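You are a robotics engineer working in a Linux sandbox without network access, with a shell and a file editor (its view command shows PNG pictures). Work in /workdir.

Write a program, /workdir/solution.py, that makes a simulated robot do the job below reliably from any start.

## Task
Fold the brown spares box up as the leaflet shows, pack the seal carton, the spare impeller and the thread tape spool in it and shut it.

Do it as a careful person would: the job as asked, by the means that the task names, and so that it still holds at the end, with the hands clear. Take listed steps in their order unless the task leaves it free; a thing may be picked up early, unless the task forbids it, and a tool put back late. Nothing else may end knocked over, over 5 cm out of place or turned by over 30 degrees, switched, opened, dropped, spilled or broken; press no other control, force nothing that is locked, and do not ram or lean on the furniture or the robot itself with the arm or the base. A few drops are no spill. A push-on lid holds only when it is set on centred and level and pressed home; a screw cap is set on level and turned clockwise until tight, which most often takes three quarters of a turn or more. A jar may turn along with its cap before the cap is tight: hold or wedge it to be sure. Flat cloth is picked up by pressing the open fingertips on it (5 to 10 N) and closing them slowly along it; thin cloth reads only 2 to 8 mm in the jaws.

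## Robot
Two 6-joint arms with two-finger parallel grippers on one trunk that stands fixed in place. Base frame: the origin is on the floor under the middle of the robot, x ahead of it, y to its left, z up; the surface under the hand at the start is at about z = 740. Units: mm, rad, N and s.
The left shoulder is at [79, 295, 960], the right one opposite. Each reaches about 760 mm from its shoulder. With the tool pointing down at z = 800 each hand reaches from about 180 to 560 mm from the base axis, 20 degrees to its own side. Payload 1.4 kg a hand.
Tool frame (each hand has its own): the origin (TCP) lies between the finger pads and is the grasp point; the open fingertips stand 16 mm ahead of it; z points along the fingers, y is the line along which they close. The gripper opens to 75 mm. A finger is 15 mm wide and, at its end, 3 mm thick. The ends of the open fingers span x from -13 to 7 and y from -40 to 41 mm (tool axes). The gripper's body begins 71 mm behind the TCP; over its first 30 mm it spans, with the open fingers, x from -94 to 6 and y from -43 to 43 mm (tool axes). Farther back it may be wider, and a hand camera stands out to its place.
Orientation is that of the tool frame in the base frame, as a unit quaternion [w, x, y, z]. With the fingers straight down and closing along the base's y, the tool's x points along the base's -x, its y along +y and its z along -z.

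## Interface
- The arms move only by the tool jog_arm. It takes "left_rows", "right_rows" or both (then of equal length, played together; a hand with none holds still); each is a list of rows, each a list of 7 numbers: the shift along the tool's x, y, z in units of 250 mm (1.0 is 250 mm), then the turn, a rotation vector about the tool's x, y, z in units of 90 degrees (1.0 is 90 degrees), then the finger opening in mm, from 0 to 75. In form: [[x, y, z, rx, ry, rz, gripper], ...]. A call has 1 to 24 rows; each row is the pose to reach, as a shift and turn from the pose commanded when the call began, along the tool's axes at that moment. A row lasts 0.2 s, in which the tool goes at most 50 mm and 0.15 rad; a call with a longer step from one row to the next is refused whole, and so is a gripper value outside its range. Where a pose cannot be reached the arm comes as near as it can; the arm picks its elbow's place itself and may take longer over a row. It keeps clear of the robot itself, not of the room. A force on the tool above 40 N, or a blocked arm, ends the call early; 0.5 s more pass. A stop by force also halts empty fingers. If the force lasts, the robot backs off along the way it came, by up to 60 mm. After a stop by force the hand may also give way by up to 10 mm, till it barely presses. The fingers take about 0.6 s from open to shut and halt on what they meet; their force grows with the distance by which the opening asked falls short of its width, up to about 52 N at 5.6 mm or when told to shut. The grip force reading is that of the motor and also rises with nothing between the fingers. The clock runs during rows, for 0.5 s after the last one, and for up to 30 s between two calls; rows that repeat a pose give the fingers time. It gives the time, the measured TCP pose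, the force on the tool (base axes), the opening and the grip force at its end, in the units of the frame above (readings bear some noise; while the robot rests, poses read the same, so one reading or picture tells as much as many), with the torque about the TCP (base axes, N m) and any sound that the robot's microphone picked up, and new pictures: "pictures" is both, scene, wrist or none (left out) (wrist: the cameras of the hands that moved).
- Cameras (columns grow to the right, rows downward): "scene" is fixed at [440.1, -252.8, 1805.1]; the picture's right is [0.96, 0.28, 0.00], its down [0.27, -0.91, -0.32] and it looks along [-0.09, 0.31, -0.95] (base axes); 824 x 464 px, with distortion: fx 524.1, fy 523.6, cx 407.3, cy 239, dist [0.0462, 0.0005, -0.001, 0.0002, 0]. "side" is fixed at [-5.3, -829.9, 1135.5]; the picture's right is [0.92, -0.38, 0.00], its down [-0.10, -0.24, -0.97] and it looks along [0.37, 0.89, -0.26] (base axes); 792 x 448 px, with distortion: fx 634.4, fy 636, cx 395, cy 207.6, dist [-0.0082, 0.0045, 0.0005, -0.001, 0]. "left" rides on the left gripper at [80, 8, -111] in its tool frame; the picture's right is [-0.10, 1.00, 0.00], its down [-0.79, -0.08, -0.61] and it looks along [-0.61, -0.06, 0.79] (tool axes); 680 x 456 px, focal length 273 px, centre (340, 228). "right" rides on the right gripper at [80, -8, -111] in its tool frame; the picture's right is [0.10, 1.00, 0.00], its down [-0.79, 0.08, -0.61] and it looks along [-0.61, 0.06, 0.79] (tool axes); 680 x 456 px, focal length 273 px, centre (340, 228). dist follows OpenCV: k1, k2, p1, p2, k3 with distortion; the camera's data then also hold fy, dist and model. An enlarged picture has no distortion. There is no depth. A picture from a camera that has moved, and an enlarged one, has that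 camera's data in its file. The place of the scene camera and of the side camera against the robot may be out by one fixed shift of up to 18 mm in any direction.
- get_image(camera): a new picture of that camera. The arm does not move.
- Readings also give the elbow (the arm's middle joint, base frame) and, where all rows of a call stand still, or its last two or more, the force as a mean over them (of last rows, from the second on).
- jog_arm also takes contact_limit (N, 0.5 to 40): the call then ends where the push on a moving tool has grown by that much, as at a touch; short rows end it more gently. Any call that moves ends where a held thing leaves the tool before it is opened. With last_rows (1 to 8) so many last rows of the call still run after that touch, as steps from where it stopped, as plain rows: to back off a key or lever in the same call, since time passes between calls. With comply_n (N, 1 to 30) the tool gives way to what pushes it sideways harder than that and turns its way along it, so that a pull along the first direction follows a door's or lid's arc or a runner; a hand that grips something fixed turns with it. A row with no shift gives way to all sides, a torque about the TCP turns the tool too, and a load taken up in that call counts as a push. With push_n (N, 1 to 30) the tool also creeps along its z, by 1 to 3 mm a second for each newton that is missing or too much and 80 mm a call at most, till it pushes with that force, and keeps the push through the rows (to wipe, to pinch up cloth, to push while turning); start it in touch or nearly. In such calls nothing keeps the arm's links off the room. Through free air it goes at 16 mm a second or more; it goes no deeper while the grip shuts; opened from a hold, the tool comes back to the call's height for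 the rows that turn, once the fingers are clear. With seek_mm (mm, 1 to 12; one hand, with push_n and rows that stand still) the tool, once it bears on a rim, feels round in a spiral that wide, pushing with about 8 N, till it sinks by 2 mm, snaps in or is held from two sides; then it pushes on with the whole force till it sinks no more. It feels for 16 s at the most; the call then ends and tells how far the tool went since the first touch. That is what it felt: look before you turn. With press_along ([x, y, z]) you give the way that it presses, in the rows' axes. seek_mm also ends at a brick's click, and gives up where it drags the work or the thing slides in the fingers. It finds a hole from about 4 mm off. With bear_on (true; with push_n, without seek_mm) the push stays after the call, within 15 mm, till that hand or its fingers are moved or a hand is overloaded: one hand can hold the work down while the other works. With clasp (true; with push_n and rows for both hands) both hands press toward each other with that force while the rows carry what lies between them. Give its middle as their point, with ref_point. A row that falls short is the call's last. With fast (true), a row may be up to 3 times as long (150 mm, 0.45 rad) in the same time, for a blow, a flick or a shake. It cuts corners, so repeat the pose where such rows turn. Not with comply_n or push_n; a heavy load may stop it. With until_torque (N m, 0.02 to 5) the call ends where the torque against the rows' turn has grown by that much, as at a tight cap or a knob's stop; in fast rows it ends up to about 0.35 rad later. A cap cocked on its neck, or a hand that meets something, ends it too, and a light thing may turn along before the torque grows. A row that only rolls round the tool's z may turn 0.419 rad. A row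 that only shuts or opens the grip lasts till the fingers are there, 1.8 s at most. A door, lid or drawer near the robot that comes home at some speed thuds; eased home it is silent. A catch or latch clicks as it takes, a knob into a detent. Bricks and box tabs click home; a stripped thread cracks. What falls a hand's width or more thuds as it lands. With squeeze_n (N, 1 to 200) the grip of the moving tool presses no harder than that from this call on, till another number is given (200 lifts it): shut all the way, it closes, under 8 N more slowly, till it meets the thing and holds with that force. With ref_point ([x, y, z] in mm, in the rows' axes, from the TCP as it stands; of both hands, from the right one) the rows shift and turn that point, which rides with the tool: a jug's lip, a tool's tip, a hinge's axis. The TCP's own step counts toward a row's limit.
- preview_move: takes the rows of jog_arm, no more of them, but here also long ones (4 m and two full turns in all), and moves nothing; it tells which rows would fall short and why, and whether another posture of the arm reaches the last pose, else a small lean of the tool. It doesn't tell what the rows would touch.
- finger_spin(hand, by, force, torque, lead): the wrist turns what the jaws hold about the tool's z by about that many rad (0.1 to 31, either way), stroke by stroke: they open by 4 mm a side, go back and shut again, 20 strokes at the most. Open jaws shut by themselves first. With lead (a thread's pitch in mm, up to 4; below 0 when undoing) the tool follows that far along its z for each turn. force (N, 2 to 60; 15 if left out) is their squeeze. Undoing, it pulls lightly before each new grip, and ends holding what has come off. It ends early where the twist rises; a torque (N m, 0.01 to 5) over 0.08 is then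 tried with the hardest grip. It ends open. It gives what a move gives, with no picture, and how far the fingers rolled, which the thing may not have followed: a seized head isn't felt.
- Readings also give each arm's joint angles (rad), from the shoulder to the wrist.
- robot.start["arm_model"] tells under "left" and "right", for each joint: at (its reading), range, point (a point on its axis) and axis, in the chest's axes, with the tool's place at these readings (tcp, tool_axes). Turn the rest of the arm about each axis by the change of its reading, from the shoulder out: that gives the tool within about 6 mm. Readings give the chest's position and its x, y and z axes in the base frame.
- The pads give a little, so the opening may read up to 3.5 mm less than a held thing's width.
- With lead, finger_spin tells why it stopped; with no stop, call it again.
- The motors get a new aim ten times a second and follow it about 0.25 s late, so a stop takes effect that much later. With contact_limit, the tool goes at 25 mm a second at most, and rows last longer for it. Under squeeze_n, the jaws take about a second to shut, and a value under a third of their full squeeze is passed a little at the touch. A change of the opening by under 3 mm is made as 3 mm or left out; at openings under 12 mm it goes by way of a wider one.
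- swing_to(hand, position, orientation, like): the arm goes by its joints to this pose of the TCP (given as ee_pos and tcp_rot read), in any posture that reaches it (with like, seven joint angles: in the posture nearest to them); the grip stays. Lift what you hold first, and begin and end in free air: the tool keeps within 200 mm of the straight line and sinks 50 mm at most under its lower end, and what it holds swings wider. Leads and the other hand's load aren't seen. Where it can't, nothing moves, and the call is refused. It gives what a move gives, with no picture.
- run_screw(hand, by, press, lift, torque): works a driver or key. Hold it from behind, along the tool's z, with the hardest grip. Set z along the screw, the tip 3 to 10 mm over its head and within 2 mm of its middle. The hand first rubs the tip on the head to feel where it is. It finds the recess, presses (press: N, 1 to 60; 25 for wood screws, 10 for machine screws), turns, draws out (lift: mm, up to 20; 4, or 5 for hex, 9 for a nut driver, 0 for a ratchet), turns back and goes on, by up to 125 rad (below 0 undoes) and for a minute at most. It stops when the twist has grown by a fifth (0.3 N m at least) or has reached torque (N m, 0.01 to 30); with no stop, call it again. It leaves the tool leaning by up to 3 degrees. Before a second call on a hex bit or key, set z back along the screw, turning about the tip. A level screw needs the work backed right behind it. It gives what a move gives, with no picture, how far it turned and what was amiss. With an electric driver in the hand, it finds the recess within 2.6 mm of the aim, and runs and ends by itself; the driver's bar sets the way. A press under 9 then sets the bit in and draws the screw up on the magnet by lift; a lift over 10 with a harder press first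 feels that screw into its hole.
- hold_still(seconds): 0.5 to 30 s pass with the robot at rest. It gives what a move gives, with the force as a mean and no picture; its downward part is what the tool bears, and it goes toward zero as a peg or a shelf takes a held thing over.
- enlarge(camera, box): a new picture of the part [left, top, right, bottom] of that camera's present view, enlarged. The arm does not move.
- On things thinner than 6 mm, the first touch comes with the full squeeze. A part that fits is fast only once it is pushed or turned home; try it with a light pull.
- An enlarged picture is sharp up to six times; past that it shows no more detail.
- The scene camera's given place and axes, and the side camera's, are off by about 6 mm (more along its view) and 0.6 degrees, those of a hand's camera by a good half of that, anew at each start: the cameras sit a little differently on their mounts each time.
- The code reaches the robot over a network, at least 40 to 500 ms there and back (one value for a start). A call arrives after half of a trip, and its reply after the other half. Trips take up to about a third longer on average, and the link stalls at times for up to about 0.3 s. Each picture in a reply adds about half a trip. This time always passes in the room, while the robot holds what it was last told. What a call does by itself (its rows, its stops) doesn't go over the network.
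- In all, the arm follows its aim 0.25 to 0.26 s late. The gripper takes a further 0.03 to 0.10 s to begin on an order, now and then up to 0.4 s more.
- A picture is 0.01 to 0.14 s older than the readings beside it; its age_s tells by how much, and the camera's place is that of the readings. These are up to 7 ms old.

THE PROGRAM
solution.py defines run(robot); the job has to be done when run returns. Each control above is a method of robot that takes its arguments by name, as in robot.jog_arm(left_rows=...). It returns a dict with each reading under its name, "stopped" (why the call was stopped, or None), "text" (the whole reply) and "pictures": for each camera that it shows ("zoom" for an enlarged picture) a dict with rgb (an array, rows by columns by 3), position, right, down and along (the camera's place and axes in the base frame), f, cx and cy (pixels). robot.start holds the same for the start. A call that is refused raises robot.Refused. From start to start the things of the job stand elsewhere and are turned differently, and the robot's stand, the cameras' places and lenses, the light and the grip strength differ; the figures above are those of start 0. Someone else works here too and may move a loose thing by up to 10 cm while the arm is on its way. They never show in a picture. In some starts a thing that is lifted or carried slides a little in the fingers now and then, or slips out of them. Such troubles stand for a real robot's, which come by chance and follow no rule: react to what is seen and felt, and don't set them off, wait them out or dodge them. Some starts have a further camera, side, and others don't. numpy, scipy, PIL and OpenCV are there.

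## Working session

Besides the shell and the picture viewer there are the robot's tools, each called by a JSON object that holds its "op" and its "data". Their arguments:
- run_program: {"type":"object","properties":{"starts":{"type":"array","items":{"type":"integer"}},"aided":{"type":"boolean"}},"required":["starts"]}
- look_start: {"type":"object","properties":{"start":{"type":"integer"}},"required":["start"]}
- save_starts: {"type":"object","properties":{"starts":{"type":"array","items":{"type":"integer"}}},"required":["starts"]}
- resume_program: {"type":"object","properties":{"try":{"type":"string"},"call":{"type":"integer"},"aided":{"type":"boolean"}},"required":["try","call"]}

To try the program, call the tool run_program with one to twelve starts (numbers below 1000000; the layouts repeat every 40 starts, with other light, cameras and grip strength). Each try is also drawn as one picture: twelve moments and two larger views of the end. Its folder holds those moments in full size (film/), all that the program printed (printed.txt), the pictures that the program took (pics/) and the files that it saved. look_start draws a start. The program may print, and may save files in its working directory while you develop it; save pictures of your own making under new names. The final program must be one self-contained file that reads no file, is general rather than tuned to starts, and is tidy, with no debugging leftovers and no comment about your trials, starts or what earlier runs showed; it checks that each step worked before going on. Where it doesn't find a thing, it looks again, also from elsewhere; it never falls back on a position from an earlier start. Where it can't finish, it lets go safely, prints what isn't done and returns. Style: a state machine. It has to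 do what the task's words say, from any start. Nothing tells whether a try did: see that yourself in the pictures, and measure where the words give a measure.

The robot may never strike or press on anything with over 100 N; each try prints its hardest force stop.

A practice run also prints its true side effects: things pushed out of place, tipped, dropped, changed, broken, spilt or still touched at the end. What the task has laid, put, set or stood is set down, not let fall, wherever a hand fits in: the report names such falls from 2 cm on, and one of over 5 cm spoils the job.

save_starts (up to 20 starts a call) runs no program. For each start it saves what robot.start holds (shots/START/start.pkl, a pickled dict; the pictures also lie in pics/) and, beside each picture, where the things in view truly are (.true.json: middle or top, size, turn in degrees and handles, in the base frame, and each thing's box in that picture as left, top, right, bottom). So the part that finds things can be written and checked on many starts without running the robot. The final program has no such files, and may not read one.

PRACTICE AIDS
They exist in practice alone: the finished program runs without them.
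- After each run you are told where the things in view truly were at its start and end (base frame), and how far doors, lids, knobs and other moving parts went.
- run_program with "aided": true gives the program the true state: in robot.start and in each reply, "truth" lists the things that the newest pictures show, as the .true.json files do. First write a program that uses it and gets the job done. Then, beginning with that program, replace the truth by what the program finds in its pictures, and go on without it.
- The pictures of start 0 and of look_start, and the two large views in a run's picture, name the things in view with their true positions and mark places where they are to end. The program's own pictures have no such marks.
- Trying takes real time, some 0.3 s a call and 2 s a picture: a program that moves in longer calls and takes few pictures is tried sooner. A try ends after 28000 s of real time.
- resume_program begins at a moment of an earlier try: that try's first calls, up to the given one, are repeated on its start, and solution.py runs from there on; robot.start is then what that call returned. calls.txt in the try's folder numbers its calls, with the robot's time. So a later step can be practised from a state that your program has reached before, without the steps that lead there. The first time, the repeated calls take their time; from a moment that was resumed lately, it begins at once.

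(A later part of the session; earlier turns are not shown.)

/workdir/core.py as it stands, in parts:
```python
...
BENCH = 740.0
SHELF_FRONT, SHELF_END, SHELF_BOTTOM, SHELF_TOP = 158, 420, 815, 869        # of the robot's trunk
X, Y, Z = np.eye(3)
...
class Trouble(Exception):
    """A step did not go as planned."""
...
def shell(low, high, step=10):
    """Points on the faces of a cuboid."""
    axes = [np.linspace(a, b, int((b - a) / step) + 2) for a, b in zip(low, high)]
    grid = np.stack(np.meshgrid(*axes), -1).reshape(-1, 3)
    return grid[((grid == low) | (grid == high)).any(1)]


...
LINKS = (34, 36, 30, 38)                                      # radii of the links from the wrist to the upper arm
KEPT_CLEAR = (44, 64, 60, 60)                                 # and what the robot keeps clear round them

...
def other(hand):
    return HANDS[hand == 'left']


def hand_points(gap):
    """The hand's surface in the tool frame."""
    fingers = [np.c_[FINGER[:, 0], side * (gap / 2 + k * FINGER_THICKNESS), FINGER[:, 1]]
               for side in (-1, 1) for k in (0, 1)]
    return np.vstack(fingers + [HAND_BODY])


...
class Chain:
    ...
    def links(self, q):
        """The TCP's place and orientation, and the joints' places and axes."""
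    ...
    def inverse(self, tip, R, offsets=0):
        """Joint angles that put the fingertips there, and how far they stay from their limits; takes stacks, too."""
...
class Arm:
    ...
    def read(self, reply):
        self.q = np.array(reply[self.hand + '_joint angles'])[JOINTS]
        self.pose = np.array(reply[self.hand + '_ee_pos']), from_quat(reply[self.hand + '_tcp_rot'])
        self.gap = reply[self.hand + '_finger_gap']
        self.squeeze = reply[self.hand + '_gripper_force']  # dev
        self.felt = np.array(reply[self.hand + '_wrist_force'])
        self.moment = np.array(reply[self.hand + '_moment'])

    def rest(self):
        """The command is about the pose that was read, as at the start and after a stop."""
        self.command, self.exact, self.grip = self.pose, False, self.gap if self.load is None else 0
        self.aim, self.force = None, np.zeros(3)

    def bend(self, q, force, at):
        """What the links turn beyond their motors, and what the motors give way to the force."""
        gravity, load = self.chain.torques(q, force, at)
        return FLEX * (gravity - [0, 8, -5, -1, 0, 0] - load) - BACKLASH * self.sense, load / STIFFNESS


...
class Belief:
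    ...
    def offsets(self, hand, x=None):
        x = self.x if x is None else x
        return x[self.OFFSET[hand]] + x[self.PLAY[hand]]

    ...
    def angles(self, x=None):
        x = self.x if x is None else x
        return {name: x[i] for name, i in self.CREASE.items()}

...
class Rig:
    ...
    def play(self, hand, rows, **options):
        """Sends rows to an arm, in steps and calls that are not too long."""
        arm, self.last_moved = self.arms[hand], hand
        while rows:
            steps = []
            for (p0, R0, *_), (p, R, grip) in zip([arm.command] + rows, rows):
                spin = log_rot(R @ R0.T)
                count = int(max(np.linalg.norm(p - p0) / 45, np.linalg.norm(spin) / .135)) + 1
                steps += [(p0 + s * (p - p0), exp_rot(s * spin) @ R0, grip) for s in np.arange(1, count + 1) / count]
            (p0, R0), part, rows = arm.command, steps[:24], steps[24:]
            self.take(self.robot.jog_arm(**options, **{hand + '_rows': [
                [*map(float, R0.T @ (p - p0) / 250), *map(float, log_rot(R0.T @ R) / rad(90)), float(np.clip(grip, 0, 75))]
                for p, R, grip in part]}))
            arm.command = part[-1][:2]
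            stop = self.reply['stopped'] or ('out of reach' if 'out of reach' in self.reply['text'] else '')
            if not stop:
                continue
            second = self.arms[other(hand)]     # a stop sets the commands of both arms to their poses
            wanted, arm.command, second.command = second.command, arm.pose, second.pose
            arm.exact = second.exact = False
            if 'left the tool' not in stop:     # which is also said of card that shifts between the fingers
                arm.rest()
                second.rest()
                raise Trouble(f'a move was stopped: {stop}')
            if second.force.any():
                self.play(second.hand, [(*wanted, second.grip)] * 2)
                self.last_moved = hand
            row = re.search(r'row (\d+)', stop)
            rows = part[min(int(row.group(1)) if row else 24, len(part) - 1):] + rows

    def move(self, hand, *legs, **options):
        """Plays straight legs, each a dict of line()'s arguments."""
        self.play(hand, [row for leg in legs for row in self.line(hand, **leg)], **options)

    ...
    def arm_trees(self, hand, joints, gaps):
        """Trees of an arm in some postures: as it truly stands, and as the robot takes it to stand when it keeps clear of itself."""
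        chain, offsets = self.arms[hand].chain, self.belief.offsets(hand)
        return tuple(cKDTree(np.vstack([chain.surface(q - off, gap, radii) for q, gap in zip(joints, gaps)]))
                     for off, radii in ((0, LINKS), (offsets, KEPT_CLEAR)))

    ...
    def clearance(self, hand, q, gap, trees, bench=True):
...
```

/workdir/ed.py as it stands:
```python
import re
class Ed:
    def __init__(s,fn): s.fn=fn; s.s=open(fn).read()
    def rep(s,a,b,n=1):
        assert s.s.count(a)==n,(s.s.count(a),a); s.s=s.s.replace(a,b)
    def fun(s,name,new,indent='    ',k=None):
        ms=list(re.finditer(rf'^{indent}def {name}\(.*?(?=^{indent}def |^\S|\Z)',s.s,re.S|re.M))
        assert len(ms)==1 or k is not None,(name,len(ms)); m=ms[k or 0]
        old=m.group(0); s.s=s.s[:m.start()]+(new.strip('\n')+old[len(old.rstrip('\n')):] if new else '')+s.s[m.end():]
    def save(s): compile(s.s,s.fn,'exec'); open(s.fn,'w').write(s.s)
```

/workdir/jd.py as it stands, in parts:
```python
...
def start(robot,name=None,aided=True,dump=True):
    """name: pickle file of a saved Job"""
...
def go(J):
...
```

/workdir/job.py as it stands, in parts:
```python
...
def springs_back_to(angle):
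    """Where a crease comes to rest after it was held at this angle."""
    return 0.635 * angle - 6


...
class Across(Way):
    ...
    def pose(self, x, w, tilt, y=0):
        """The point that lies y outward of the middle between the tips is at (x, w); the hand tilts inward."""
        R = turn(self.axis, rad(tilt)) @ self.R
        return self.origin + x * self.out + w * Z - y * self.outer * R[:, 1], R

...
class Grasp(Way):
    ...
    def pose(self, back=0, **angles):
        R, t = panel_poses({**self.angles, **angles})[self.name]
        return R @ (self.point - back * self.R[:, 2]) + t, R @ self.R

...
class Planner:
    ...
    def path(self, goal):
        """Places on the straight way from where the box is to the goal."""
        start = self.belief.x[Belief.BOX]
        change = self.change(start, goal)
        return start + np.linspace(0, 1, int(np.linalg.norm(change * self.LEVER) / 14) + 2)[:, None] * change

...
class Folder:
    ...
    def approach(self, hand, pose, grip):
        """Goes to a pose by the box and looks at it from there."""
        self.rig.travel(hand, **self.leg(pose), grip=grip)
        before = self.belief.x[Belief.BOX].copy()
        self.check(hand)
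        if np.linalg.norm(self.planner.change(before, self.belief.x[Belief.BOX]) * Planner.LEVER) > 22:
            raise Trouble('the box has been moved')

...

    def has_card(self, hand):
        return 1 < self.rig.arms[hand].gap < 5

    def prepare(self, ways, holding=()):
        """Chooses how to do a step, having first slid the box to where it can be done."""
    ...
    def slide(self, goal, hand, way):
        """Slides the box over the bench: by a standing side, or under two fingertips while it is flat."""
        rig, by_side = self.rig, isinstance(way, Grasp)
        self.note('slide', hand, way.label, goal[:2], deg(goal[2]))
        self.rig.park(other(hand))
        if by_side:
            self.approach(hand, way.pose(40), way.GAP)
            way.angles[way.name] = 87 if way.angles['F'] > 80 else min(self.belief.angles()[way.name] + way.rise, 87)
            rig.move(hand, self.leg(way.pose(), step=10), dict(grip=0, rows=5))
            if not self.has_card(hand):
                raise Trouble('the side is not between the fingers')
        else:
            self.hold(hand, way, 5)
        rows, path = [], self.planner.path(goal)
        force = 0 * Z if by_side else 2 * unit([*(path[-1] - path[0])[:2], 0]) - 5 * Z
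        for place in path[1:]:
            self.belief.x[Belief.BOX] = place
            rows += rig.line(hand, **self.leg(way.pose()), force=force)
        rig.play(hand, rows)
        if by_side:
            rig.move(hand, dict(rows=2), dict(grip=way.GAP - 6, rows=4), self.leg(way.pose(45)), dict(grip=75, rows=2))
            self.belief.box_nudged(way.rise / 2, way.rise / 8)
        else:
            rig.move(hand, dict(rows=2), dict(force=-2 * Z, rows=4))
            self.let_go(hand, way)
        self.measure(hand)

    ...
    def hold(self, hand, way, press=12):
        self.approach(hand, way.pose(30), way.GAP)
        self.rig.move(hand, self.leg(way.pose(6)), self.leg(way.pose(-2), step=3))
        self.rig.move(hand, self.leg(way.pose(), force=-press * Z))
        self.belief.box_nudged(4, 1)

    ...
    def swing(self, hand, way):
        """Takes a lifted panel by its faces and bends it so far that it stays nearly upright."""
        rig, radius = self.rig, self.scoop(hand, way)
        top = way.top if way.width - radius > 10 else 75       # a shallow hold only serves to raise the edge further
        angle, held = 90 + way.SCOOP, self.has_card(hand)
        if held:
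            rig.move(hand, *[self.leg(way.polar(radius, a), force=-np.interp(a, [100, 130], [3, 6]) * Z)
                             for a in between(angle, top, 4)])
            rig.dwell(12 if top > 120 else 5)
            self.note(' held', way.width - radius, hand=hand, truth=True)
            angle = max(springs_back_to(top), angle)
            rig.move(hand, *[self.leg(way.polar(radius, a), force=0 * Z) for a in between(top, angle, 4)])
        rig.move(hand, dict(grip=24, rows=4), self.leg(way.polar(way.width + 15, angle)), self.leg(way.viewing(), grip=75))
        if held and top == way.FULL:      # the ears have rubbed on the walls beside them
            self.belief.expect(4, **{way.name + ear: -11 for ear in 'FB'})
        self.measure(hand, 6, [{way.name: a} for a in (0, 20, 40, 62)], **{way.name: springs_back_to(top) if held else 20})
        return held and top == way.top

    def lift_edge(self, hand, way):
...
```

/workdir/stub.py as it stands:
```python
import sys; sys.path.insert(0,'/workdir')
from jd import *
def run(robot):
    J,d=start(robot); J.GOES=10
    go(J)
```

View /workdir/m.png

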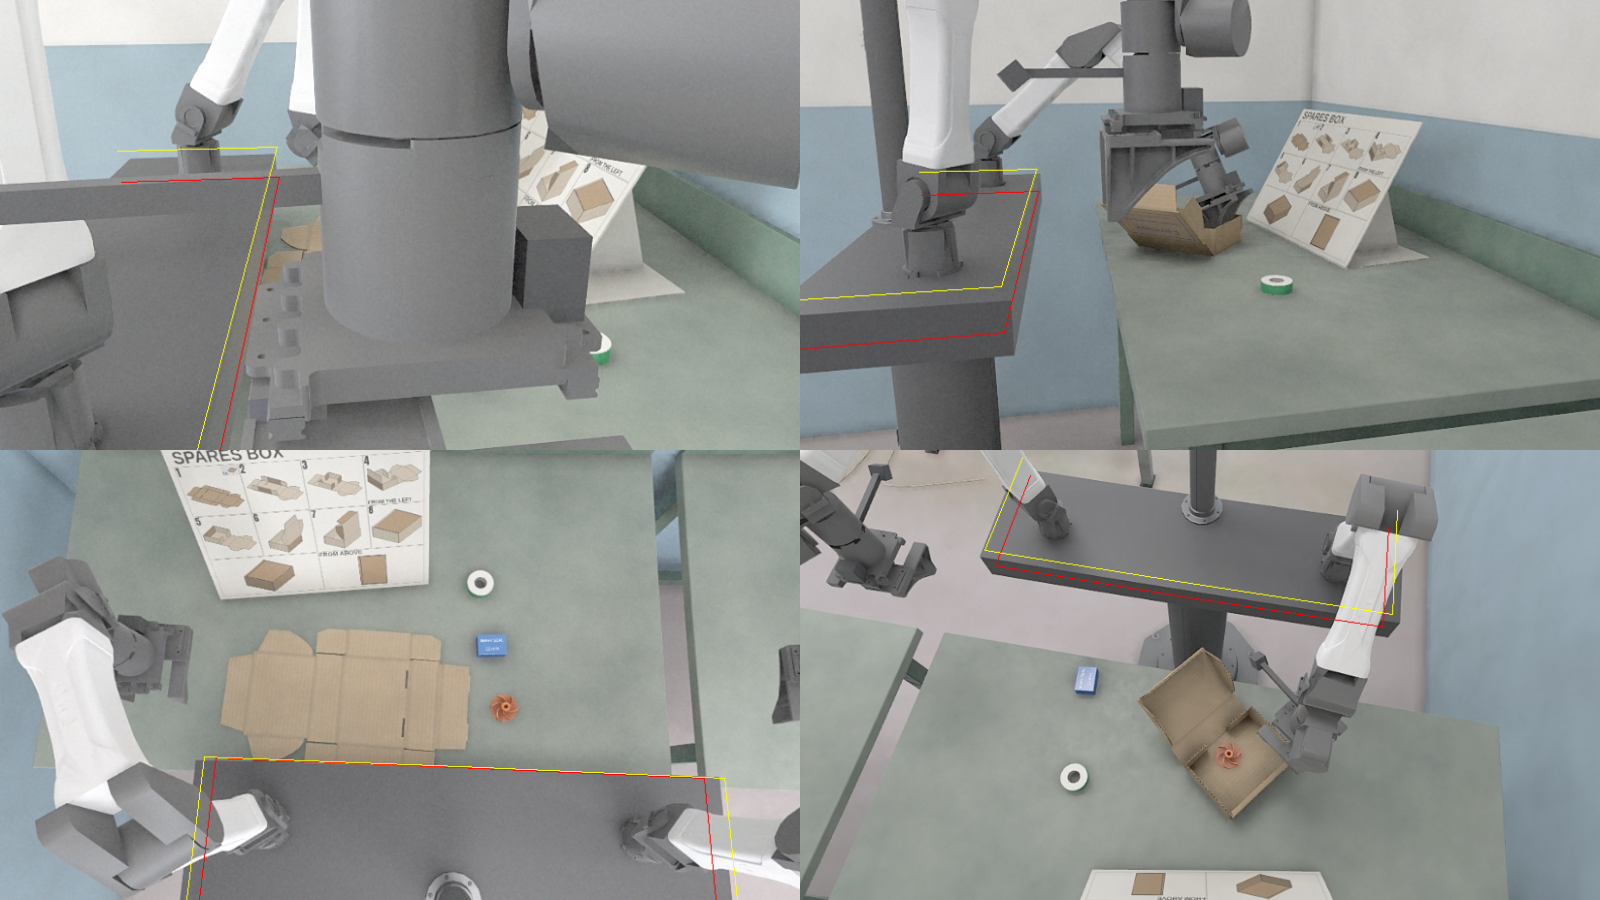

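```bash
cd /workdir && cat > e30.py <<'E'
from ed import Ed
e=Ed('core.py')
e.rep("158, 420, 815, 869","158, 420, 783, 869")
e.save()
e=Ed('job.py')
e.rep("        return held and top == way.top\n","        return held and top == way.top and (top == way.FULL or self.belief.angles()[way.name] > springs_back_to(top) - 8)\n")
e.rep('''            self.approach(hand, way.pose(40), way.GAP)
            way.angles[way.name] =''','''            self.approach(hand, way.pose(40), way.GAP)
            if self.belief.angles()[way.name] < 45:
                raise Trouble('the side lies too low to slide the box by')
            way.angles[way.name] =''')
e.save()
E
python e30.py
sed -n 97,112p runs/111_start245/log.txt | cut -c1-200; echo; sed -n '3,12p;60,72p;110,136p' runs/111_start252/log.txt | cut -c1-220; echo; sed -n 97,108p runs/111_start253/log.txt | cut -c1-220
```

```text
slide left ('R', 1, 0) [500.  80.] -212.37
 seen {} {} [498, 82] 146.0
plan right ('RW', 1, 46) ('wall', 45, 1, 0)
 before 39.17 -0.7 0.54 {'T': 79.1, 'I': 101.2} [497, 82] 146.0 [141.9 182.2 148.2] F[-0.1 -0.1 -0.2] g74.5/0.1 hold 7.4
 astride {} [497, 82] 146.0 [106.7 161.6 101.4] F[ 0.1 -0.4 -1.6] g74.5/0.1 hold 7.3
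 closed [-0.2 -1.   0.1] {'lid': -2.1, 'RW': 35.0} [497, 82] 146.0 [107.  161.5 101.8] F[ 0.2 -1.1 -0.4] g2.0/58.5 hold 6.3
  # 544 right hand out of reach, approached as far as the arm can: row 8 (row 8: the arm would meet the other arm; short by 3.0 mm and 0.087 rad)
While folding the wings and the flap: a move was stopped: out of reach.
== RECOVER call 544 t=1222 box (501,84,-213)
  # 546 right hand out of reach, approached as far as the arm can: row 1 (row 1: the arm would meet the other arm; short by 16.0 mm and 0.017 rad)
  # 547 right hand out of reach, approached as far as the arm can: row 1 (row 1: the arm would meet the other arm; short by 15.0 mm and 0.017 rad)
  # 548 right hand out of reach, approached as far as the arm can: row 1 (row 1: the arm would meet the other arm; short by 16.0 mm and 0.035 rad)
  # 549 right hand out of reach, approached as far as the arm can: row 1 (row 1: the arm would meet the other arm; short by 14.0 mm and 0.035 rad)
  # 550 right hand out of reach, approached as far as the arm can: row 1 (row 1: the arm would meet the other arm; short by 13.0 mm and 0.017 rad)
  # 551 right hand out of reach, approached as far as the arm can: row 1 (row 1: the arm would meet the other arm; short by 14.0 mm and 0.017 rad)
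  # 552 right hand out of reach, approached as far as the arm can: row 1 (row 1: the arm would meet the other arm; short by 13.0 mm and 0.017 rad)

slide left ('hold', 25, 30, 0) [440. 300.] -156.9
 seen {} {} [437, 285] -156.0
plan left ('R', -1, -12, 0, 104) None
pinched (-1, -12) R -3.5 2 1.0 0.28 -0.31 0.01 [55.7, 55.4, 53.1, 52.3, 50.1] {'R': 45.7} [434, 284] -157.0
 seen {'R': '17+-4.6'} {'R': 18.3} [434, 284] -157.0
While standing the sides up: the left hand cannot reach [322. 225. 784.].
== RECOVER call 49 t=117 box (452,281,-157)
== SIDES call 60 t=150 box (452,281,-157)
plan left ('R', 1, 0, 0, 104) None
  # 69 stopped in row 5 (left hand): the held thing left the tool; the commanded pose is now the measured one
 seen {'LF': '88+-3.0', 'L': '89+-0.8'} {'LF': 87.8} [381, 185] -125.0
== FRONT_EARS call 333 t=816 box (399,179,-125)
== FRONT_WALL call 333 t=816 box (399,179,-125)
slide left ('L', -1, 0) [420. 260.] 214.85
 seen {} {} [401, 262] -144.0
plan left ('F', -1, 0, 0) ('hold', 150, 0, 36)
  # 361 stopped in row 6 (left hand): the held thing left the tool; the commanded pose is now the measured one
  # 362 stopped in row 4 (right hand): the arm was blocked (hand on something outside); the commanded pose is now the measured one
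While rolling the front wall over the ears: a move was stopped: stopped in row 4 (right hand): the arm was blocked (hand on something outside); the commanded pose is now the measured one.
== RECOVER call 362 t=876 box (420,257,-145)
== FRONT_WALL call 378 t=915 box (437,234,-145)
plan left ('F', -1, 10, 0) ('hold', 150, 30, 36)
  # 395 stopped in row 3 (left hand): the held thing left the tool; the commanded pose is now the measured one
 seen {} {'B': 38.4} [520, 92] 145.0
plan right ('RW', 1, 46) ('wall', 0, 1, 18)
 before 38.26 0.02 0.71 {} [520, 91] 145.0 [140.4 179.7 147.4] F[0.3 0.2 1.1] g75.0/0.0 hold 7.3
  settle [-0.2  0.9  1.5] -> [-0.2  0.9  1.5] 0 calls; trim [0. 0. 0. 0. 0. 0.]
 astride {} [520, 91] 145.0 [107.9 162.7 102.3] F[-0.2  0.5 -0.3] g75.0/0.1 hold 6.5
  # 577 stopped in row 11 (right hand): the held thing left the tool; the commanded pose is now the measured one
 closed [-0.9  1.8 -2.1] {'RW': 34.9} [520, 91] 145.0 [106.3 165.1  98.8] F[0.1 0.4 0.6] g2.1/58.3 hold 6.3
  # 582 right hand out of reach, approached as far as the arm can: row 7 (row 7: the arm would meet the other arm; short by 5.0 mm and 0.105 rad)
While folding the wings and the flap: a move was stopped: out of reach.
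== RECOVER call 582 t=1364 box (536,83,-216)
  # 584 right hand out of reach, approached as far as the arm can: row 1 (row 1: the arm would meet the other arm; short by 15.0 mm and 0.017 rad)
  # 585 right hand out of reach, approached as far as the arm can: row 1 (row 1: the arm would meet the other arm; short by 13.0 mm and 0.017 rad)
  # 586 right hand out of reach, approached as far as the arm can: row 1 (row 1: the arm would meet the other arm; short by 14.0 mm and 0.017 rad)
  # 587 right hand out of reach, approached as far as the arm can: row 1 (row 1: the arm would meet the other arm; short by 12.0 mm and 0.017 rad)
  # 588 right hand out of reach, approached as far as the arm can: row 1 (row 1: the arm would meet the other arm; short by 13.0 mm and 0.0 rad)
  # 589 right hand out of reach, approached as far as the arm can: row 1 (row 1: the arm would meet the other arm; short by 14.0 mm and 0.017 rad)
  # 590 right hand out of reach, approached as far as the arm can: row 1 (row 1: the arm would meet the other arm; short by 9.0 mm and 0.017 rad)
  (look075 left 0.85)
  (look076 right 0.89)
== WINGS call 607 t=1420 box (533,82,-215)
plan right ('RW', 1, 46) ('wall', 45, 1, 18)
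  # 616 right hand out of reach, approached as far as the arm can: row 21 (row 21: the arm would meet the other arm; short by 19.0 mm and 0.052 rad)
While folding the wings and the flap: a move was stopped: out of reach.
== RECOVER call 616 t=1451 box (534,82,-215)
  # 617 left hand out of reach, approached as far as the arm can: row 1 (row 1: the arm would meet the other arm; short by 4.0 mm and 0.0 rad)
  # 618 left hand out of reach, approached as far as the arm can: row 1 (row 1: the arm would meet the other arm; short by 6.0 mm and 0.0 rad)
== WINGS call 633 t=1493 box (530,80,-217)

== WINGS call 493 t=1173 box (415,-37,46)
slide right ('L', 1, 0) [500.   0.] 396.38
 seen {} {'B': 37.9, 'lid': -0.8} [488, -14] 35.0
plan left ('LW', -1, 46) ('wall', 0, -1, 18)
 before 38.29 -1.34 0.52 {} [486, -11] 35.0 [-143.4  178.8  148.4] F[-1.2 -0.7  0.9] g74.6/0.1 hold 6.4
 astride {} [486, -11] 35.0 [-106.9  164.5  100.4] F[-0.8  0.3  0.7] g74.6/0.0 hold 5.9
 closed [ 0.4  0.3 -2.6] {'LW': 28.4} [487, -11] 35.0 [-106.8  165.    97.1] F[0.8 0.9 0.8] g5.0/5.6 hold 5.9
While folding the wings and the flap: panel LW is not between the fingers.
== RECOVER call 524 t=1249 box (500,-3,36)
== WINGS call 538 t=1294 box (497,-4,36)
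plan left ('LW', -1, 46) ('wall', -45, -1, 18)
 before 41.38 -1.6 13.54 {'B': 41.0, 'LW': 13.8} [486, -9] 35.0 [-134.3  165.9  159.8] F[-0.3 -0.1  0.3] g75.0/0.0 hold 6.3
```

```bash
cd /workdir && cat > t_m.py <<'E'
from dry import *
import re
def seg(a,b,n=25): return np.linspace(a,b,n)
for f in sorted(glob.glob('runs/1[01]*/log.txt')):
    L=open(f).read().split('\n')
    for i,l in enumerate(L):
        if l.startswith('While') and 'out of reach' in l and 'other arm' in L[i-1]:
            c=re.search(r'call (\d+)',L[i+1]).group(1); J,n,_=pickle.load(open(f[:-7]+f's{c}.pkl','rb')); r=J.rig; S={}
            for h,a in r.arms.items():
                p,R,pts,_=a.chain.links(a.q); hp=hand_points(a.gap)@R.T+p; nf=4*len(FINGER); k=len(shell([-95, -42, -85], [8, 42, -54], 14))
                S[h]={'fing':hp[:nf],'body':hp[nf:nf+k],'cam':hp[nf+k:-60],'j6':seg(pts[5],pts[4]),'j5':seg(pts[4],pts[3]),'fore':seg(pts[3],pts[2]),'upper':seg(pts[2],pts[1])}
                if i<0: print(pts)
            D=sorted((round(cKDTree(a).query(b)[0].min()),m,n) for m,a in S['left'].items() for n,b in S['right'].items())
            h='right' if 'right hand' in L[i-1] else 'left'; o=other(h)
            print(f[5:17],c,h,L[i-1].split('short by')[1],'model',round(r.clearance(h,r.arms[h].q+J.belief.offsets(h),3,(cKDTree([[0,0,1e4]]),*r.arm_trees(o,[r.arms[o].q+J.belief.offsets(o)],[7])),False)),D[:7])
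E
python t_m.py; cat t_meet4.py | head -30
```

```text
110_start204 500 right  8.0 mm and 0.0 rad) model 22 [(112, 'cam', 'fing'), (115, 'cam', 'body'), (125, 'body', 'fing'), (128, 'fore', 'body'), (130, 'body', 'body'), (131, 'fore', 'j5'), (131, 'fore', 'j6')]
111_start245 544 right  3.0 mm and 0.087 rad) model 18 [(109, 'cam', 'body'), (115, 'cam', 'fing'), (117, 'body', 'body'), (124, 'body', 'fing'), (130, 'fore', 'j5'), (130, 'fore', 'j6'), (141, 'fore', 'body')]
111_start252 582 right  5.0 mm and 0.105 rad) model 17 [(128, 'cam', 'body'), (129, 'fore', 'j5'), (129, 'fore', 'j6'), (133, 'cam', 'fing'), (136, 'upper', 'j5'), (136, 'upper', 'j6'), (142, 'fore', 'body')]
111_start252 616 right  19.0 mm and 0.052 rad) model 35 [(115, 'fore', 'fing'), (117, 'fore', 'body'), (141, 'upper', 'body'), (151, 'upper', 'fing'), (154, 'fore', 'j5'), (154, 'fore', 'j6'), (157, 'upper', 'j5')]
from jd import *
for n in (283,324,852):
    J=pickle.load(open(f'runs/087_start6/s{n}.pkl','rb'))[0]; rig=J.rig; ch=J.folder.planner.failed[-2:]
    print(n,[(h,w.label) for h,w in ch])
    S=lambda h,q,r: rig.arms[h].chain.surface(q,rig.arms[h].gap,r)
    r=rig.arms['right']; l=rig.arms['left']
    def cl(qr,ql): return round(cKDTree(S('left',ql,KEPT_CLEAR)).query(S('right',qr,KEPT_CLEAR))[0].min())
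    print(' read',cl(r.q,l.q),'true',cl(rig.joints('right'),rig.joints('left')),'trunk read',trunk_distance(S('right',r.q,LINKS[:3])).min().round(),'true',trunk_distance(S('right',rig.joints('right'),LINKS[:3])).min().round(),'offs',deg(J.belief.offsets('right')),deg(J.belief.offsets('left')))
    g=l.bend(l.q,-12*Z,rig.tip('left')[0])[1]; print(' holder commanded',cl(r.q,l.q+g))
    g=r.bend(r.q,-6*Z,rig.tip('right')[0])[1]; P=S('right',r.q+g,LINKS[:3]); print(' worker commanded 6N trunk',trunk_distance(P).min().round(),P[trunk_distance(P).argmin()])
    for a,b in(('right','left'),('left','right')):
        A,B=rig.arms[a],rig.arms[b]; p,R,pts,_=A.chain.links(A.q); H=hand_points(A.gap); Hw=H@R.T+p
        pb,Rb,ptb,_=B.chain.links(B.q); Hb=hand_points(B.gap); d,i=cKDTree(Hb@Rb.T+pb).query(Hw); k=d.argmin()
        seg=lambda u,v:u+(v-u)*np.linspace(0,1,30)[:,None]
        print('  ',a,'hand-hand',d[k].round(),H[k],Hb[i[k]],'hand to axis of links',[(int((dd:=cKDTree(seg(ptb[j],ptb[j-1])).query(Hw)[0]).min()),H[dd.argmin()].round().tolist()) for j in(5,4,3,2)])
    A,B=rig.arms['right'],rig.arms['left']; pa=A.chain.links(A.q)[2]; pb=B.chain.links(B.q)[2]
    print('   link-link',[[int(cKDTree(seg(pb[j],pb[j-1])).query(seg(pa[i],pa[i-1]))[0].min()) for j in(5,4,3,2)] for i in(5,4,3,2)])
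    if n==852: p,R,pts,_=A.chain.links(A.q); H=hand_points(A.gap); Hw=H@R.T+p; k=np.argsort(Hw[:,0])[:3]; print(H[k],Hw[k],pts)
```

```bash
cd /workdir && cat > t_m2.py <<'E'
from dry import *
def seg(a,b,n=25): return np.linspace(a,b,n)
def parts(a,q,gap):
    p,R,pts,_=a.chain.links(q); hp=hand_points(gap)@R.T+p; nf=4*len(FINGER); k=len(shell([-95, -42, -85], [8, 42, -54], 14))
    return {'fing':hp[:nf],'body':hp[nf:nf+k],'cam':hp[nf+k:-60],'j6':seg(pts[5],pts[4]),'j5':seg(pts[4],pts[3]),'fore':seg(pts[3],pts[2]),'upper':seg(pts[2],pts[1])}
for run,c in (('110_start204',500),('111_start245',544),('111_start252',582),('111_start252',616)):
    J,n,_=pickle.load(open(f'runs/{run}/s{c}.pkl','rb')); r=J.rig; (h,way),(o,hold)=J.folder.planner.failed[-2:]; print(run,h,way.label,hold.label)
    A,B=r.arms[h],r.arms[o]; F=J.folder
    qh=B.q+B.bend(B.q,-5*Z,r.tip(o)[0])[1]
    for a,back in ((35,60),(35,0),(50,0),(65,0),(92,0),(120,0),(130,0),(149,0),(88,60)):
        l=F.leg(way.at(a,back)); q=A.chain.inverse(l['tip'],l['R'])[0]; qr=q-J.belief.offsets(h)
        D=sorted((round(cKDTree(x).query(y)[0].min()),m,n) for m,x in parts(B,qh,7).items() for n,y in parts(A,qr,3).items() if m in('fore','upper','j5') )
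        print('  ',a,back,'model',round(r.clearance(h,q,3,(cKDTree([[0,0,1e4]]),*r.arm_trees(o,[B.q+J.belief.offsets(o)],[7])),False)),D[:4])
E
python t_m2.py; grep -h "would meet" runs/1[01]*/log.txt | grep -v "row 1 " | cut -c1-170
```

```text
110_start204 right ('RW', 1, 46) ('wall', 45, 1, 0)
   35 60 model 31 [(125, 'upper', 'body'), (143, 'upper', 'fing'), (150, 'upper', 'j5'), (150, 'upper', 'j6')]
   35 0 model 39 [(148, 'upper', 'j5'), (148, 'upper', 'j6'), (155, 'upper', 'body'), (181, 'upper', 'fing')]
   50 0 model 28 [(134, 'upper', 'j5'), (134, 'upper', 'j6'), (156, 'upper', 'body'), (157, 'fore', 'body')]
   65 0 model 24 [(133, 'upper', 'j5'), (133, 'upper', 'j6'), (135, 'fore', 'j5'), (135, 'fore', 'j6')]
   92 0 model 18 [(134, 'fore', 'j5'), (134, 'fore', 'j6'), (140, 'fore', 'body'), (154, 'fore', 'fing')]
   120 0 model 40 [(143, 'fore', 'body'), (161, 'j5', 'body'), (163, 'fore', 'fing'), (167, 'j5', 'fing')]
   130 0 model 40 [(155, 'fore', 'body'), (160, 'j5', 'body'), (167, 'j5', 'fing'), (174, 'fore', 'fing')]
   149 0 model 40 [(173, 'j5', 'body'), (182, 'j5', 'fing'), (188, 'fore', 'body'), (205, 'fore', 'fing')]
   88 60 model 18 [(115, 'fore', 'body'), (126, 'fore', 'fing'), (133, 'upper', 'body'), (140, 'fore', 'j5')]
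111_start245 right ('RW', 1, 46) ('wall', 45, 1, 0)
   35 60 model 34 [(146, 'upper', 'body'), (152, 'upper', 'j5'), (152, 'upper', 'j6'), (158, 'fore', 'body')]
   35 0 model 40 [(159, 'upper', 'j5'), (159, 'upper', 'j6'), (174, 'fore', 'j5'), (174, 'fore', 'j6')]
   50 0 model 29 [(144, 'fore', 'j5'), (144, 'fore', 'j6'), (144, 'upper', 'j5'), (144, 'upper', 'j6')]
   65 0 model 21 [(128, 'fore', 'j5'), (128, 'fore', 'j6'), (136, 'fore', 'body'), (145, 'upper', 'j5')]
   92 0 model 19 [(136, 'fore', 'body'), (136, 'fore', 'j5'), (136, 'fore', 'j6'), (148, 'j5', 'body')]
   120 0 model 40 [(143, 'fore', 'body'), (149, 'j5', 'body'), (157, 'j5', 'fing'), (162, 'fore', 'fing')]
   130 0 model 40 [(151, 'j5', 'body'), (155, 'fore', 'body'), (159, 'j5', 'fing'), (173, 'fore', 'fing')]
   149 0 model 40 [(166, 'j5', 'body'), (177, 'j5', 'fing'), (190, 'fore', 'body'), (206, 'fore', 'fing')]
   88 60 model 29 [(116, 'fore', 'body'), (126, 'fore', 'fing'), (146, 'j5', 'body'), (149, 'fore', 'j5')]
111_start252 right ('RW', 1, 46) ('wall', 0, 1, 18)
   35 60 model 22 [(135, 'upper', 'body'), (139, 'upper', 'j5'), (139, 'upper', 'j6'), (145, 'fore', 'body')]
   35 0 model 36 [(148, 'upper', 'j5'), (148, 'upper', 'j6'), (162, 'fore', 'j5'), (162, 'fore', 'j6')]
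   50 0 model 21 [(134, 'fore', 'j5'), (134, 'fore', 'j6'), (135, 'upper', 'j5'), (135, 'upper', 'j6')]
   65 0 model 18 [(123, 'fore', 'j5'), (123, 'fore', 'j6'), (132, 'fore', 'body'), (139, 'upper', 'j5')]
   92 0 model 24 [(134, 'fore', 'body'), (140, 'fore', 'j5'), (140, 'fore', 'j6'), (154, 'fore', 'fing')]
   120 0 model 40 [(148, 'fore', 'body'), (157, 'j5', 'body'), (168, 'fore', 'fing'), (168, 'j5', 'fing')]
   130 0 model 40 [(162, 'j5', 'body'), (163, 'fore', 'body'), (173, 'j5', 'fing'), (181, 'fore', 'fing')]
   149 0 model 40 [(183, 'j5', 'body'), (195, 'j5', 'fing'), (200, 'fore', 'body'), (215, 'fore', 'fing')]
   88 60 model 35 [(116, 'fore', 'body'), (127, 'fore', 'fing'), (151, 'upper', 'body'), (152, 'j5', 'body')]
111_start252 right ('RW', 1, 46) ('wall', 45, 1, 18)
   35 60 model 40 [(150, 'upper', 'j5'), (150, 'upper', 'j6'), (170, 'upper', 'body'), (172, 'fore', 'body')]
   35 0 model 40 [(174, 'upper', 'j5'), (174, 'upper', 'j6'), (188, 'fore', 'j5'), (188, 'fore', 'j6')]
   50 0 model 40 [(153, 'fore', 'j5'), (153, 'fore', 'j6'), (160, 'fore', 'body'), (168, 'upper', 'j5')]
   65 0 model 23 [(134, 'fore', 'j5'), (134, 'fore', 'j6'), (143, 'fore', 'body'), (156, 'j5', 'body')]
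   92 0 model 31 [(145, 'fore', 'j5'), (145, 'fore', 'j6'), (146, 'fore', 'body'), (147, 'j5', 'body')]
   120 0 model 40 [(148, 'j5', 'body'), (152, 'fore', 'body'), (158, 'j5', 'fing'), (171, 'fore', 'fing')]
   130 0 model 40 [(157, 'j5', 'body'), (166, 'j5', 'fing'), (168, 'fore', 'body'), (186, 'fore', 'fing')]
   149 0 model 40 [(181, 'j5', 'body'), (195, 'j5', 'fing'), (210, 'fore', 'body'), (227, 'fore', 'fing')]
   88 60 model 29 [(126, 'fore', 'body'), (137, 'fore', 'fing'), (141, 'j5', 'body'), (144, 'j5', 'fing')]
  # 236 left hand out of reach, approached as far as the arm can: row 14 (row 14: the arm would meet the robot's body; short by 12.0 mm and 0.017 rad)
  # 251 left hand out of reach, approached as far as the arm can: row 14 (row 14: the arm would meet the robot's body; short by 13.0 mm and 0.017 rad)
  # 266 left hand out of reach, approached as far as the arm can: row 14 (row 14: the arm would meet the robot's body; short by 13.0 mm and 0.017 rad)
  # 281 left hand out of reach, approached as far as the arm can: row 14 (row 14: the arm would meet the robot's body; short by 13.0 mm and 0.017 rad)
  # 296 left hand out of reach, approached as far as the arm can: row 14 (row 14: the arm would meet the robot's body; short by 13.0 mm and 0.017 rad)
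  # 311 left hand out of reach, approached as far as the arm can: row 14 (row 14: the arm would meet the robot's body; short by 14.0 mm and 0.017 rad)
  # 326 left hand out of reach, approached as far as the arm can: row 14 (row 14: the arm would meet the robot's body; short by 13.0 mm and 0.017 rad)
  # 500 right hand out of reach, approached as far as the arm can: row 8 (row 8: the arm would meet the other arm; short by 8.0 mm and 0.0 rad)
  # 660 left hand out of reach, approached as far as the arm can: row 11 (row 11: the arm would meet the robot's body; short by 7.0 mm and 0.0 rad)
  # 674 left hand out of reach, approached as far as the arm can: row 13 (row 13: the arm would meet the robot's body; short by 3.0 mm and 0.052 rad)
  # 690 left hand out of reach, approached as far as the arm can: row 12 (row 12: the arm would meet the robot's body; short by 4.0 mm and 0.052 rad)
  # 557 left hand out of reach, approached as far as the arm can: row 10 (row 10: the arm would meet the robot's body; short by 4.0 mm and 0.052 rad)
  # 571 left hand out of reach, approached as far as the arm can: row 14 (row 14: the arm would meet the robot's body; short by 5.0 mm and 0.122 rad)
  # 587 left hand out of reach, approached as far as the arm can: row 12 (row 12: the arm would meet the robot's body; short by 7.0 mm and 0.105 rad)
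  # 544 right hand out of reach, approached as far as the arm can: row 8 (row 8: the arm would meet the other arm; short by 3.0 mm and 0.087 rad)
  # 582 right hand out of reach, approached as far as the arm can: row 7 (row 7: the arm would meet the other arm; short by 5.0 mm and 0.105 rad)
  # 616 right hand out of reach, approached as far as the arm can: row 21 (row 21: the arm would meet the other arm; short by 19.0 mm and 0.052 rad)
```

```bash
cd /workdir && grep -h -m2 -A3 "out of reach" runs/111_start245/calls.txt | head; cat > e31.py <<'E'
from ed import Ed
e=Ed('core.py')
e.rep("KEPT_CLEAR = (44, 64, 60, 60)","KEPT_CLEAR = (44, 72, 68, 66)")
e.rep('''            stop = self.reply['stopped'] or ('out of reach' if 'out of reach' in self.reply['text'] else '')
            if not stop:
                continue
''','''            stop, short = self.reply['stopped'], re.search(r'out of reach.*?row (\\d+)', self.reply['text'])
            if short and not stop:      # the command stays as near to that row as it could come
                arm.rest()
                arm.command = part[min(int(short.group(1)), len(part)) - 1][:2]
                raise Trouble(f'the {hand} hand falls short of where it was sent')
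            if not stop:
                continue
''')
e.save()
e=Ed('job.py')
e.rep('''    def has_card(self, hand):
''','''    def has_card(self, hand):
        if self.rig.arms[hand].gap > 4:     # the jaws may be late
            self.rig.move(hand, dict(grip=0, rows=4))
''')
e.save()
E
python e31.py; grep -h "out of reach" runs/*/log.txt | grep "#" | grep -v "row [0-9]" | head; sed -n 1,62p dev.py | cut -c1-220; nproc; (timeout 570 python dry.py 8 0 11 25 5 12 23 4 19 31 > d1.txt 2>&1; cut -c1-420 d1.txt)
```

```text
from core import *
import pickle,glob
np.set_printoptions(precision=1,suppress=True,linewidth=200)
SH={'left side':'L','right side':'R','front wall':'F','wall top':'T','inner wall':'I','back wall':'B','lid':'lid','lid flap':'flap','left front ear':'LF','right front ear':'RF','left back ear':'LB','right back ear':'RB',
def things(r):
    t=r['truth']; t=t['things'] if isinstance(t,dict) else t
    return {x['name']:x for x in t}
class Dev:
    """truth helpers"""
    def __init__(s,rig,aided=True): s.rig=rig; s.ang={}; s.said={}; s.n=0; s.th={}; s.cams={}; s.aided=aided
    def upd(s):
        for cam in('scene','side'):
            try: r=s.rig.robot.get_image(camera=cam)
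            except Exception: continue
            s.cams[cam]=r['pictures'][cam]; d=things(r); s.th.update(d)
            for n,x in d.items():
                if 'now' in x and n[17:] in SH: s.ang[SH[n[17:]]]=round(x['now'],1)
    def loc(s,p): Rb,tb=s.rig.belief.box(); return Rb.T@(p-tb)
    def say(s,t,h=None,pic=None):
        s.upd(); Rb,tb=s.rig.belief.box()
        for n in('seal carton','spare impeller','thread tape spool'):
            if n in s.th and n in t: x=s.th[n]; t+=f" true {x['centre']} yaw {x['yaw']} tilt {x['tilt']} inbox {s.loc(np.array(x['centre']))}"
        ch={k:v for k,v in s.ang.items() if abs(v-s.said.get(k,0))>.9}; s.said.update(ch); b=s.th['brown spares box']; Rb=s.rig.belief.box()[0]
        a=s.rig.arms.get(h); snd=[l for l in s.rig.reply['text'].split('\n') if 'sound' in l or 'heard' in l]
        print(t,ch,[int(x) for x in b['centre'][:2]],b['yaw'],*(['tilt',b['tilt'],b['centre'][2]] if b['tilt'] else []),*([f"{s.loc(s.rig.tip(h)[0])} F{Rb.T@a.felt} g{a.gap}/{a.squeeze}"] if h else []),*([f'hold {s.rig.a
        if pic: s.pic(*pic)
    def pic(s,at=(0,0,30),half=130,cam='side'):
        Rb,tb=s.rig.belief.box(); P=s.cams[cam]; d=Rb@np.array(at,float)+tb-P['position']; z=d@P['along']; u=P['cx']+P['f']*(d@P['right'])/z; v=P['cy']+P['f']*(d@P['down'])/z
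        w=half*P['f']/z; H,W=P['rgb'].shape[:2]; hh=w*H/W; u=np.clip(u,w,W-w); v=np.clip(v,hh,H-hh)
        r=s.rig.robot.enlarge(camera=cam,box=[int(u-w),int(v-hh),int(u+w),int(v+hh)]); cv2.imwrite(f'e{s.n:02d}_{cam}.png',r['pictures']['zoom']['rgb'][...,::-1]); s.n+=1
    def fit(s,v=None):
        v=v or s.rig.last_view; im=np.clip(v.rgb[...,::-1]*(110/v.rgb.mean())**.7,0,255).astype('u1'); im[v.hidden>0]//=2
        if hasattr(v,'fit'):
            for u,g in zip(*v.fit[1:]): cv2.circle(im,tuple(u.round().astype(int).tolist()),1,(0,255,255) if g else (0,0,255),-1)
        cv2.imwrite(f'e{s.n:02d}_fit.png',im); s.n+=1
    def seed(s):
        b=s.th['brown spares box']; B=s.rig.belief; B.renew(B.BOX,[*b['centre'][:2],rad(b['yaw'])],[2,2,.01]); B.expect(.5,**s.ang)
        for n in('seal carton','spare impeller','thread tape spool'):
            if n in s.th: s.rig.obstacles[n]=shell([-28,-28,-12],[28,28,12])+s.th[n]['centre']
    def leaflet(s,c,yaw): P=shell([-210,-96,-133],[210,96,133],8); P=np.array([(x,-96+192*t,-133+266*t) for x in range(-210,211,14) for t in np.linspace(0,1,24)]); s.rig.obstacles['leaflet']=P@turn(Z,rad(yaw)).T+c
    def save(s,name):
        r=s.rig; print('SAVE',name,'call',r.robot.n); rob=r.robot; r.robot=None; lv=r.__dict__.pop('last_view',None); rp=r.reply; r.reply={k:v for k,v in rp.items() if k!='pictures'}
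        pickle.dump((r,rob.n,s.ang,s.th,s.said),open(f'/workdir/state/{name}.pkl','wb')); r.robot=rob; r.last_view=lv
class Count:
    def __init__(s,robot,n=0): s.robot=robot; s.n=n; s.start=robot.start; s.Refused=robot.Refused
    def __getattr__(s,k):
        f=getattr(s.robot,k)
        def g(**kw):
            s.n+=1; r=f(**kw)
            odd=[l for l in r.get('text','').split('\n') if l and not l.startswith(('left_','right_','chest','time','left joints','right joints','stops so far'))] if k not in('get_image','enlarge') and type(s.robot).__na
            if odd: print('  #',s.n,' | '.join(odd)[:260])
            return r
        return g
_see=Belief.see_box; _n=[0]
def see_box(self,view,*a,**k):
    before=pickle.dumps(self); f=_see(self,view,*a,**k)
    if DUMP[0] and getattr(view,'dumped',0)==0:
        view.dumped=1; v=object.__new__(View); v.__dict__={k:x for k,x in view.__dict__.items() if k not in('brown','red','light','blue','card','fit')}
        if f<.9: pickle.dump((before,v,f),open(f'look{_n[0]:03d}{"" if f else "X"}.pkl','wb')); print(f'  (look{_n[0]:03d} {view.camera} {f:.2f})')
        _n[0]+=1
    return f
DUMP=[False]; Belief.see_box=see_box
2
8 R.l-12 >(280,400,338) >(340,520,288) R.l12 ASIDE ASIDE ASIDE >(280,360,348) >(360,0,38) >(420,-120,98) L.r12 >(400,-60,18) RB.l0 >(340,100,8) LB.l0 I.l12 LF.r12 >(320,80,8) RF.r0 >(320,40,28) F.r0 >(480,-120,38) wall.r-1 >(460,-100,48) RW.l46 >(460,-120,98) LW.r46 >(500,-120,98) flap.l46 impe.r0 cart.r15 spoo.r0 >(400,-240,148) shut.r25 [] 408c 42s
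0 >S(320,280,149) L.l-12 >(320,500,159) L.l12 >(360,140,129) >(380,120,109) >(380,100,79) R.l12 >(380,160,49) RB.l0 >(400,200,29) LB.l0 I.l12 LF.r-12 >(280,140,359) RF.r0 >(380,160,59) >(380,160,119) >(340,240,159) F.l10 >(480,80,39) wall.r-1 LW.l46 >(460,80,59) RW.l46 >(460,80,29) flap.l32 impe.l0 cart.r15 >(440,60,29) spoo.r24 >(380,20,349) shut.l25 [] 389c 39s
11 >S(280,240,359) R.l-12 >(340,200,29) R.l12 >(380,200,59) L.l0 >(380,200,49) RB.l0 >(400,200,29) LB.l0 I.l12 LF.r-12 >(280,140,359) RF.r0 >(400,320,79) >(360,300,139) >(320,280,159) F.l10 >(500,460,49) wall.l-1 >(480,240,49) LW.l46 >(460,200,69) RW.l46 >(500,180,79) flap.r46 impe.l24 cart.l0 spoo.l24 >(400,280,39) shut.l25 [] 374c 34s
25 >S(300,280,337) R.l-12 >(340,380,327) R.l12 >(420,440,307) L.l12 >(380,400,327) LB.l-12 >(380,400,347) RB.l0 I.l12 >(360,220,27) LF.r-12 >(360,460,47) >(420,520,87) >(420,400,147) RF.l0 >(380,340,177) F.l10 >(520,500,57) wall.l-1 >(440,320,77) >(440,240,77) RW.l46 >(420,160,117) LW.r46 >(420,180,147) flap.l32 >(420,200,147) impe.l0 >(420,220,147) cart.l24 >(420,140,187) spoo.r24 >(400,100,217) shut.r25 [] 402c 44s
5 >S(440,260,330) L.l12 >(380,280,300) R.l12 >(400,300,300) L.l12 >(420,280,310) LB.l0 >(420,280,330) RB.l0 I.l12 >(400,200,20) LF.r-12 >(340,120,350) RF.r0 >(400,40,30) F.r10 >(480,40,40) wall.r-1 LW.l46 >(460,20,50) RW.l46 >(500,20,50) flap.r46 impe.r24 cart.r15 >(480,0,50) spoo.r24 >(400,0,340) shut.l25 [] 372c 44s
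12 >S(460,220,204) R.l12 >(400,220,234) L.l12 >(420,220,234) R.l12 >(420,160,224) RB.r-12 >(400,180,314) LB.l12 >(420,200,324) I.l12 >(360,220,24) LF.r-12 >(440,180,114) RF.l0 >(380,280,154) >(360,280,164) F.l10 >(420,320,164) >(500,300,174) wall.l1 >(420,200,134) LW.r46 >(440,200,84) RW.l46 >(520,200,84) flap.r46 >(440,120,74) impe.r24 cart.r15 spoo.l0 >(400,300,24) shut.l12 [] 390c 51s
23 >S(440,280,334) L.l12 >(380,300,304) R.l12 >(400,300,294) L.l12 >(420,300,314) LB.l0 >(420,280,324) RB.l0 I.l12 >(400,200,24) LF.r-12 >(340,100,354) RF.r0 >(380,160,314) >(380,300,204) F.l0 >(420,280,234) wall.r1 >(400,200,144) LW.r46 >(440,200,84) RW.l46 >(520,200,84) flap.r46 ASIDE >(440,120,74) impe.r24 cart.r15 spoo.l0 >(400,300,24) shut.l12 [] 394c 53s
4 >S(500,100,18) L.l25 >(460,100,58) L.l12 >(440,100,58) R.l12 >(420,100,38) RB.l0 >(460,180,28) LB.l0 >(440,200,28) I.l12 >(420,180,28) LF.r-12 >(460,180,118) RF.l0 >(400,260,168) F.l10 >(500,240,168) wall.l1 >(440,160,138) LW.r46 >(440,160,88) RW.l46 >(500,160,88) flap.r46 >(440,100,88) impe.r24 cart.r15 >(400,80,88) spoo.r24 >(440,240,8) shut.l12 [] 385c 45s
19 >S(440,160,2) L.l-12 >(380,160,42) R.l12 >(420,160,52) L.l12 RB.l0 >(420,160,22) LB.l0 I.l12 LF.r-12 >(340,120,352) RF.r0 >(400,180,212) F.l0 wall.r1 >(420,180,142) LW.r46 >(520,80,152) RW.r46 flap.l46 ASIDE >(480,40,152) impe.r15 >(420,60,122) cart.r15 spoo.r24 >(380,-20,192) shut.r25 [] 380c 40s
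31 L.l25 >(500,120,64) L.l12 >(500,120,74) R.l12 >(500,80,34) RB.l0 >(500,80,14) LB.l0 >(460,120,354) I.l12 >(460,120,14) LF.r-12 >(520,120,114) RF.l12 >(500,200,174) F.l10 >(500,200,164) wall.l1 >(500,120,154) RW.r46 >(480,120,134) LW.r46 flap.l16 >(480,60,104) impe.r15 >(480,60,94) cart.r24 PULLED ASIDE >(460,20,94) spoo.r24 >(480,180,24) >(440,180,14) shut.l25 [] 397c 60s
```

```bash
cd /workdir && ls -lt d*.txt | head; grep -h "^8 " d2.txt d3.txt dry20.txt dry_out.txt | cut -c1-330; cp stub.py solution.py; cat > solution.py <<'E'
import sys; sys.path.insert(0,'/workdir')
from jd import *
def run(robot):
    J,d=start(robot,'111_247_862'); J.GOES=10
    go(J)
E
grep -c . runs/111_start247/calls.txt; sed -n 860,864p runs/111_start247/calls.txt
```

```text
-rw-r--r-- 1 agent agent  3597 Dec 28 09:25 d1.txt
-rw-r--r-- 1 agent agent 13547 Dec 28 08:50 dry_out.txt
-rw-r--r-- 1 agent agent 13325 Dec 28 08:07 dry20.txt
-rw-r--r-- 1 agent agent   679 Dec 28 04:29 d2.txt
-rw-r--r-- 1 agent agent 12333 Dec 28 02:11 d3.txt
8 R.l >(320,180,28) R.l ASIDE ASIDE ASIDE >(380,20,38) >(420,0,48) L.l >(420,0,28) RB.l >(360,80,8) LB.l I.l LF.r >(340,60,8) RF.r F.r flap.l >(400,40,28) RW.l >(540,-140,48) >(560,-140,48) LW.l >(400,-200,138) LW.r >(400,-200,158) shut.r impe.r cart.r spoo.r shut.r [] 439c 29s
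8 R.l-12 >(280,400,338) >(340,520,288) R.l12 ASIDE ASIDE ASIDE >(280,360,348) >(360,0,38) >(420,-120,98) L.r12 >(400,-60,18) RB.l0 >(340,100,8) LB.l0 I.l12 LF.r12 >(320,80,8) RF.r0 >(320,80,18) F.r10 >(480,-120,38) wall.r-1 >(460,-140,48) RW.l46 >(420,-140,88) LW.r46 >(500,-140,88) flap.l46 impe.r0 cart.r15 spoo.r24 >(400,-240,1
8 R.l-12 >(280,400,338) >(340,520,288) R.l12 ASIDE ASIDE ASIDE >(280,360,348) >(360,0,38) >(420,-120,98) L.r12 >(400,-60,18) RB.l0 >(340,100,8) LB.l0 I.l12 LF.r12 >(320,80,8) RF.r0 >(320,80,18) F.r10 >(480,-120,38) wall.r-1 >(460,-140,48) RW.l46 >(440,-120,108) LW.r46 >(500,-120,108) flap.l46 impe.r0 >(500,-100,108) cart.r24 spo
964
860 1942.3 s get_image
861 1943.0 s get_image
862 1943.6 s get_image
863 1944.2 s get_image
864 1950.3 s jog_arm
```

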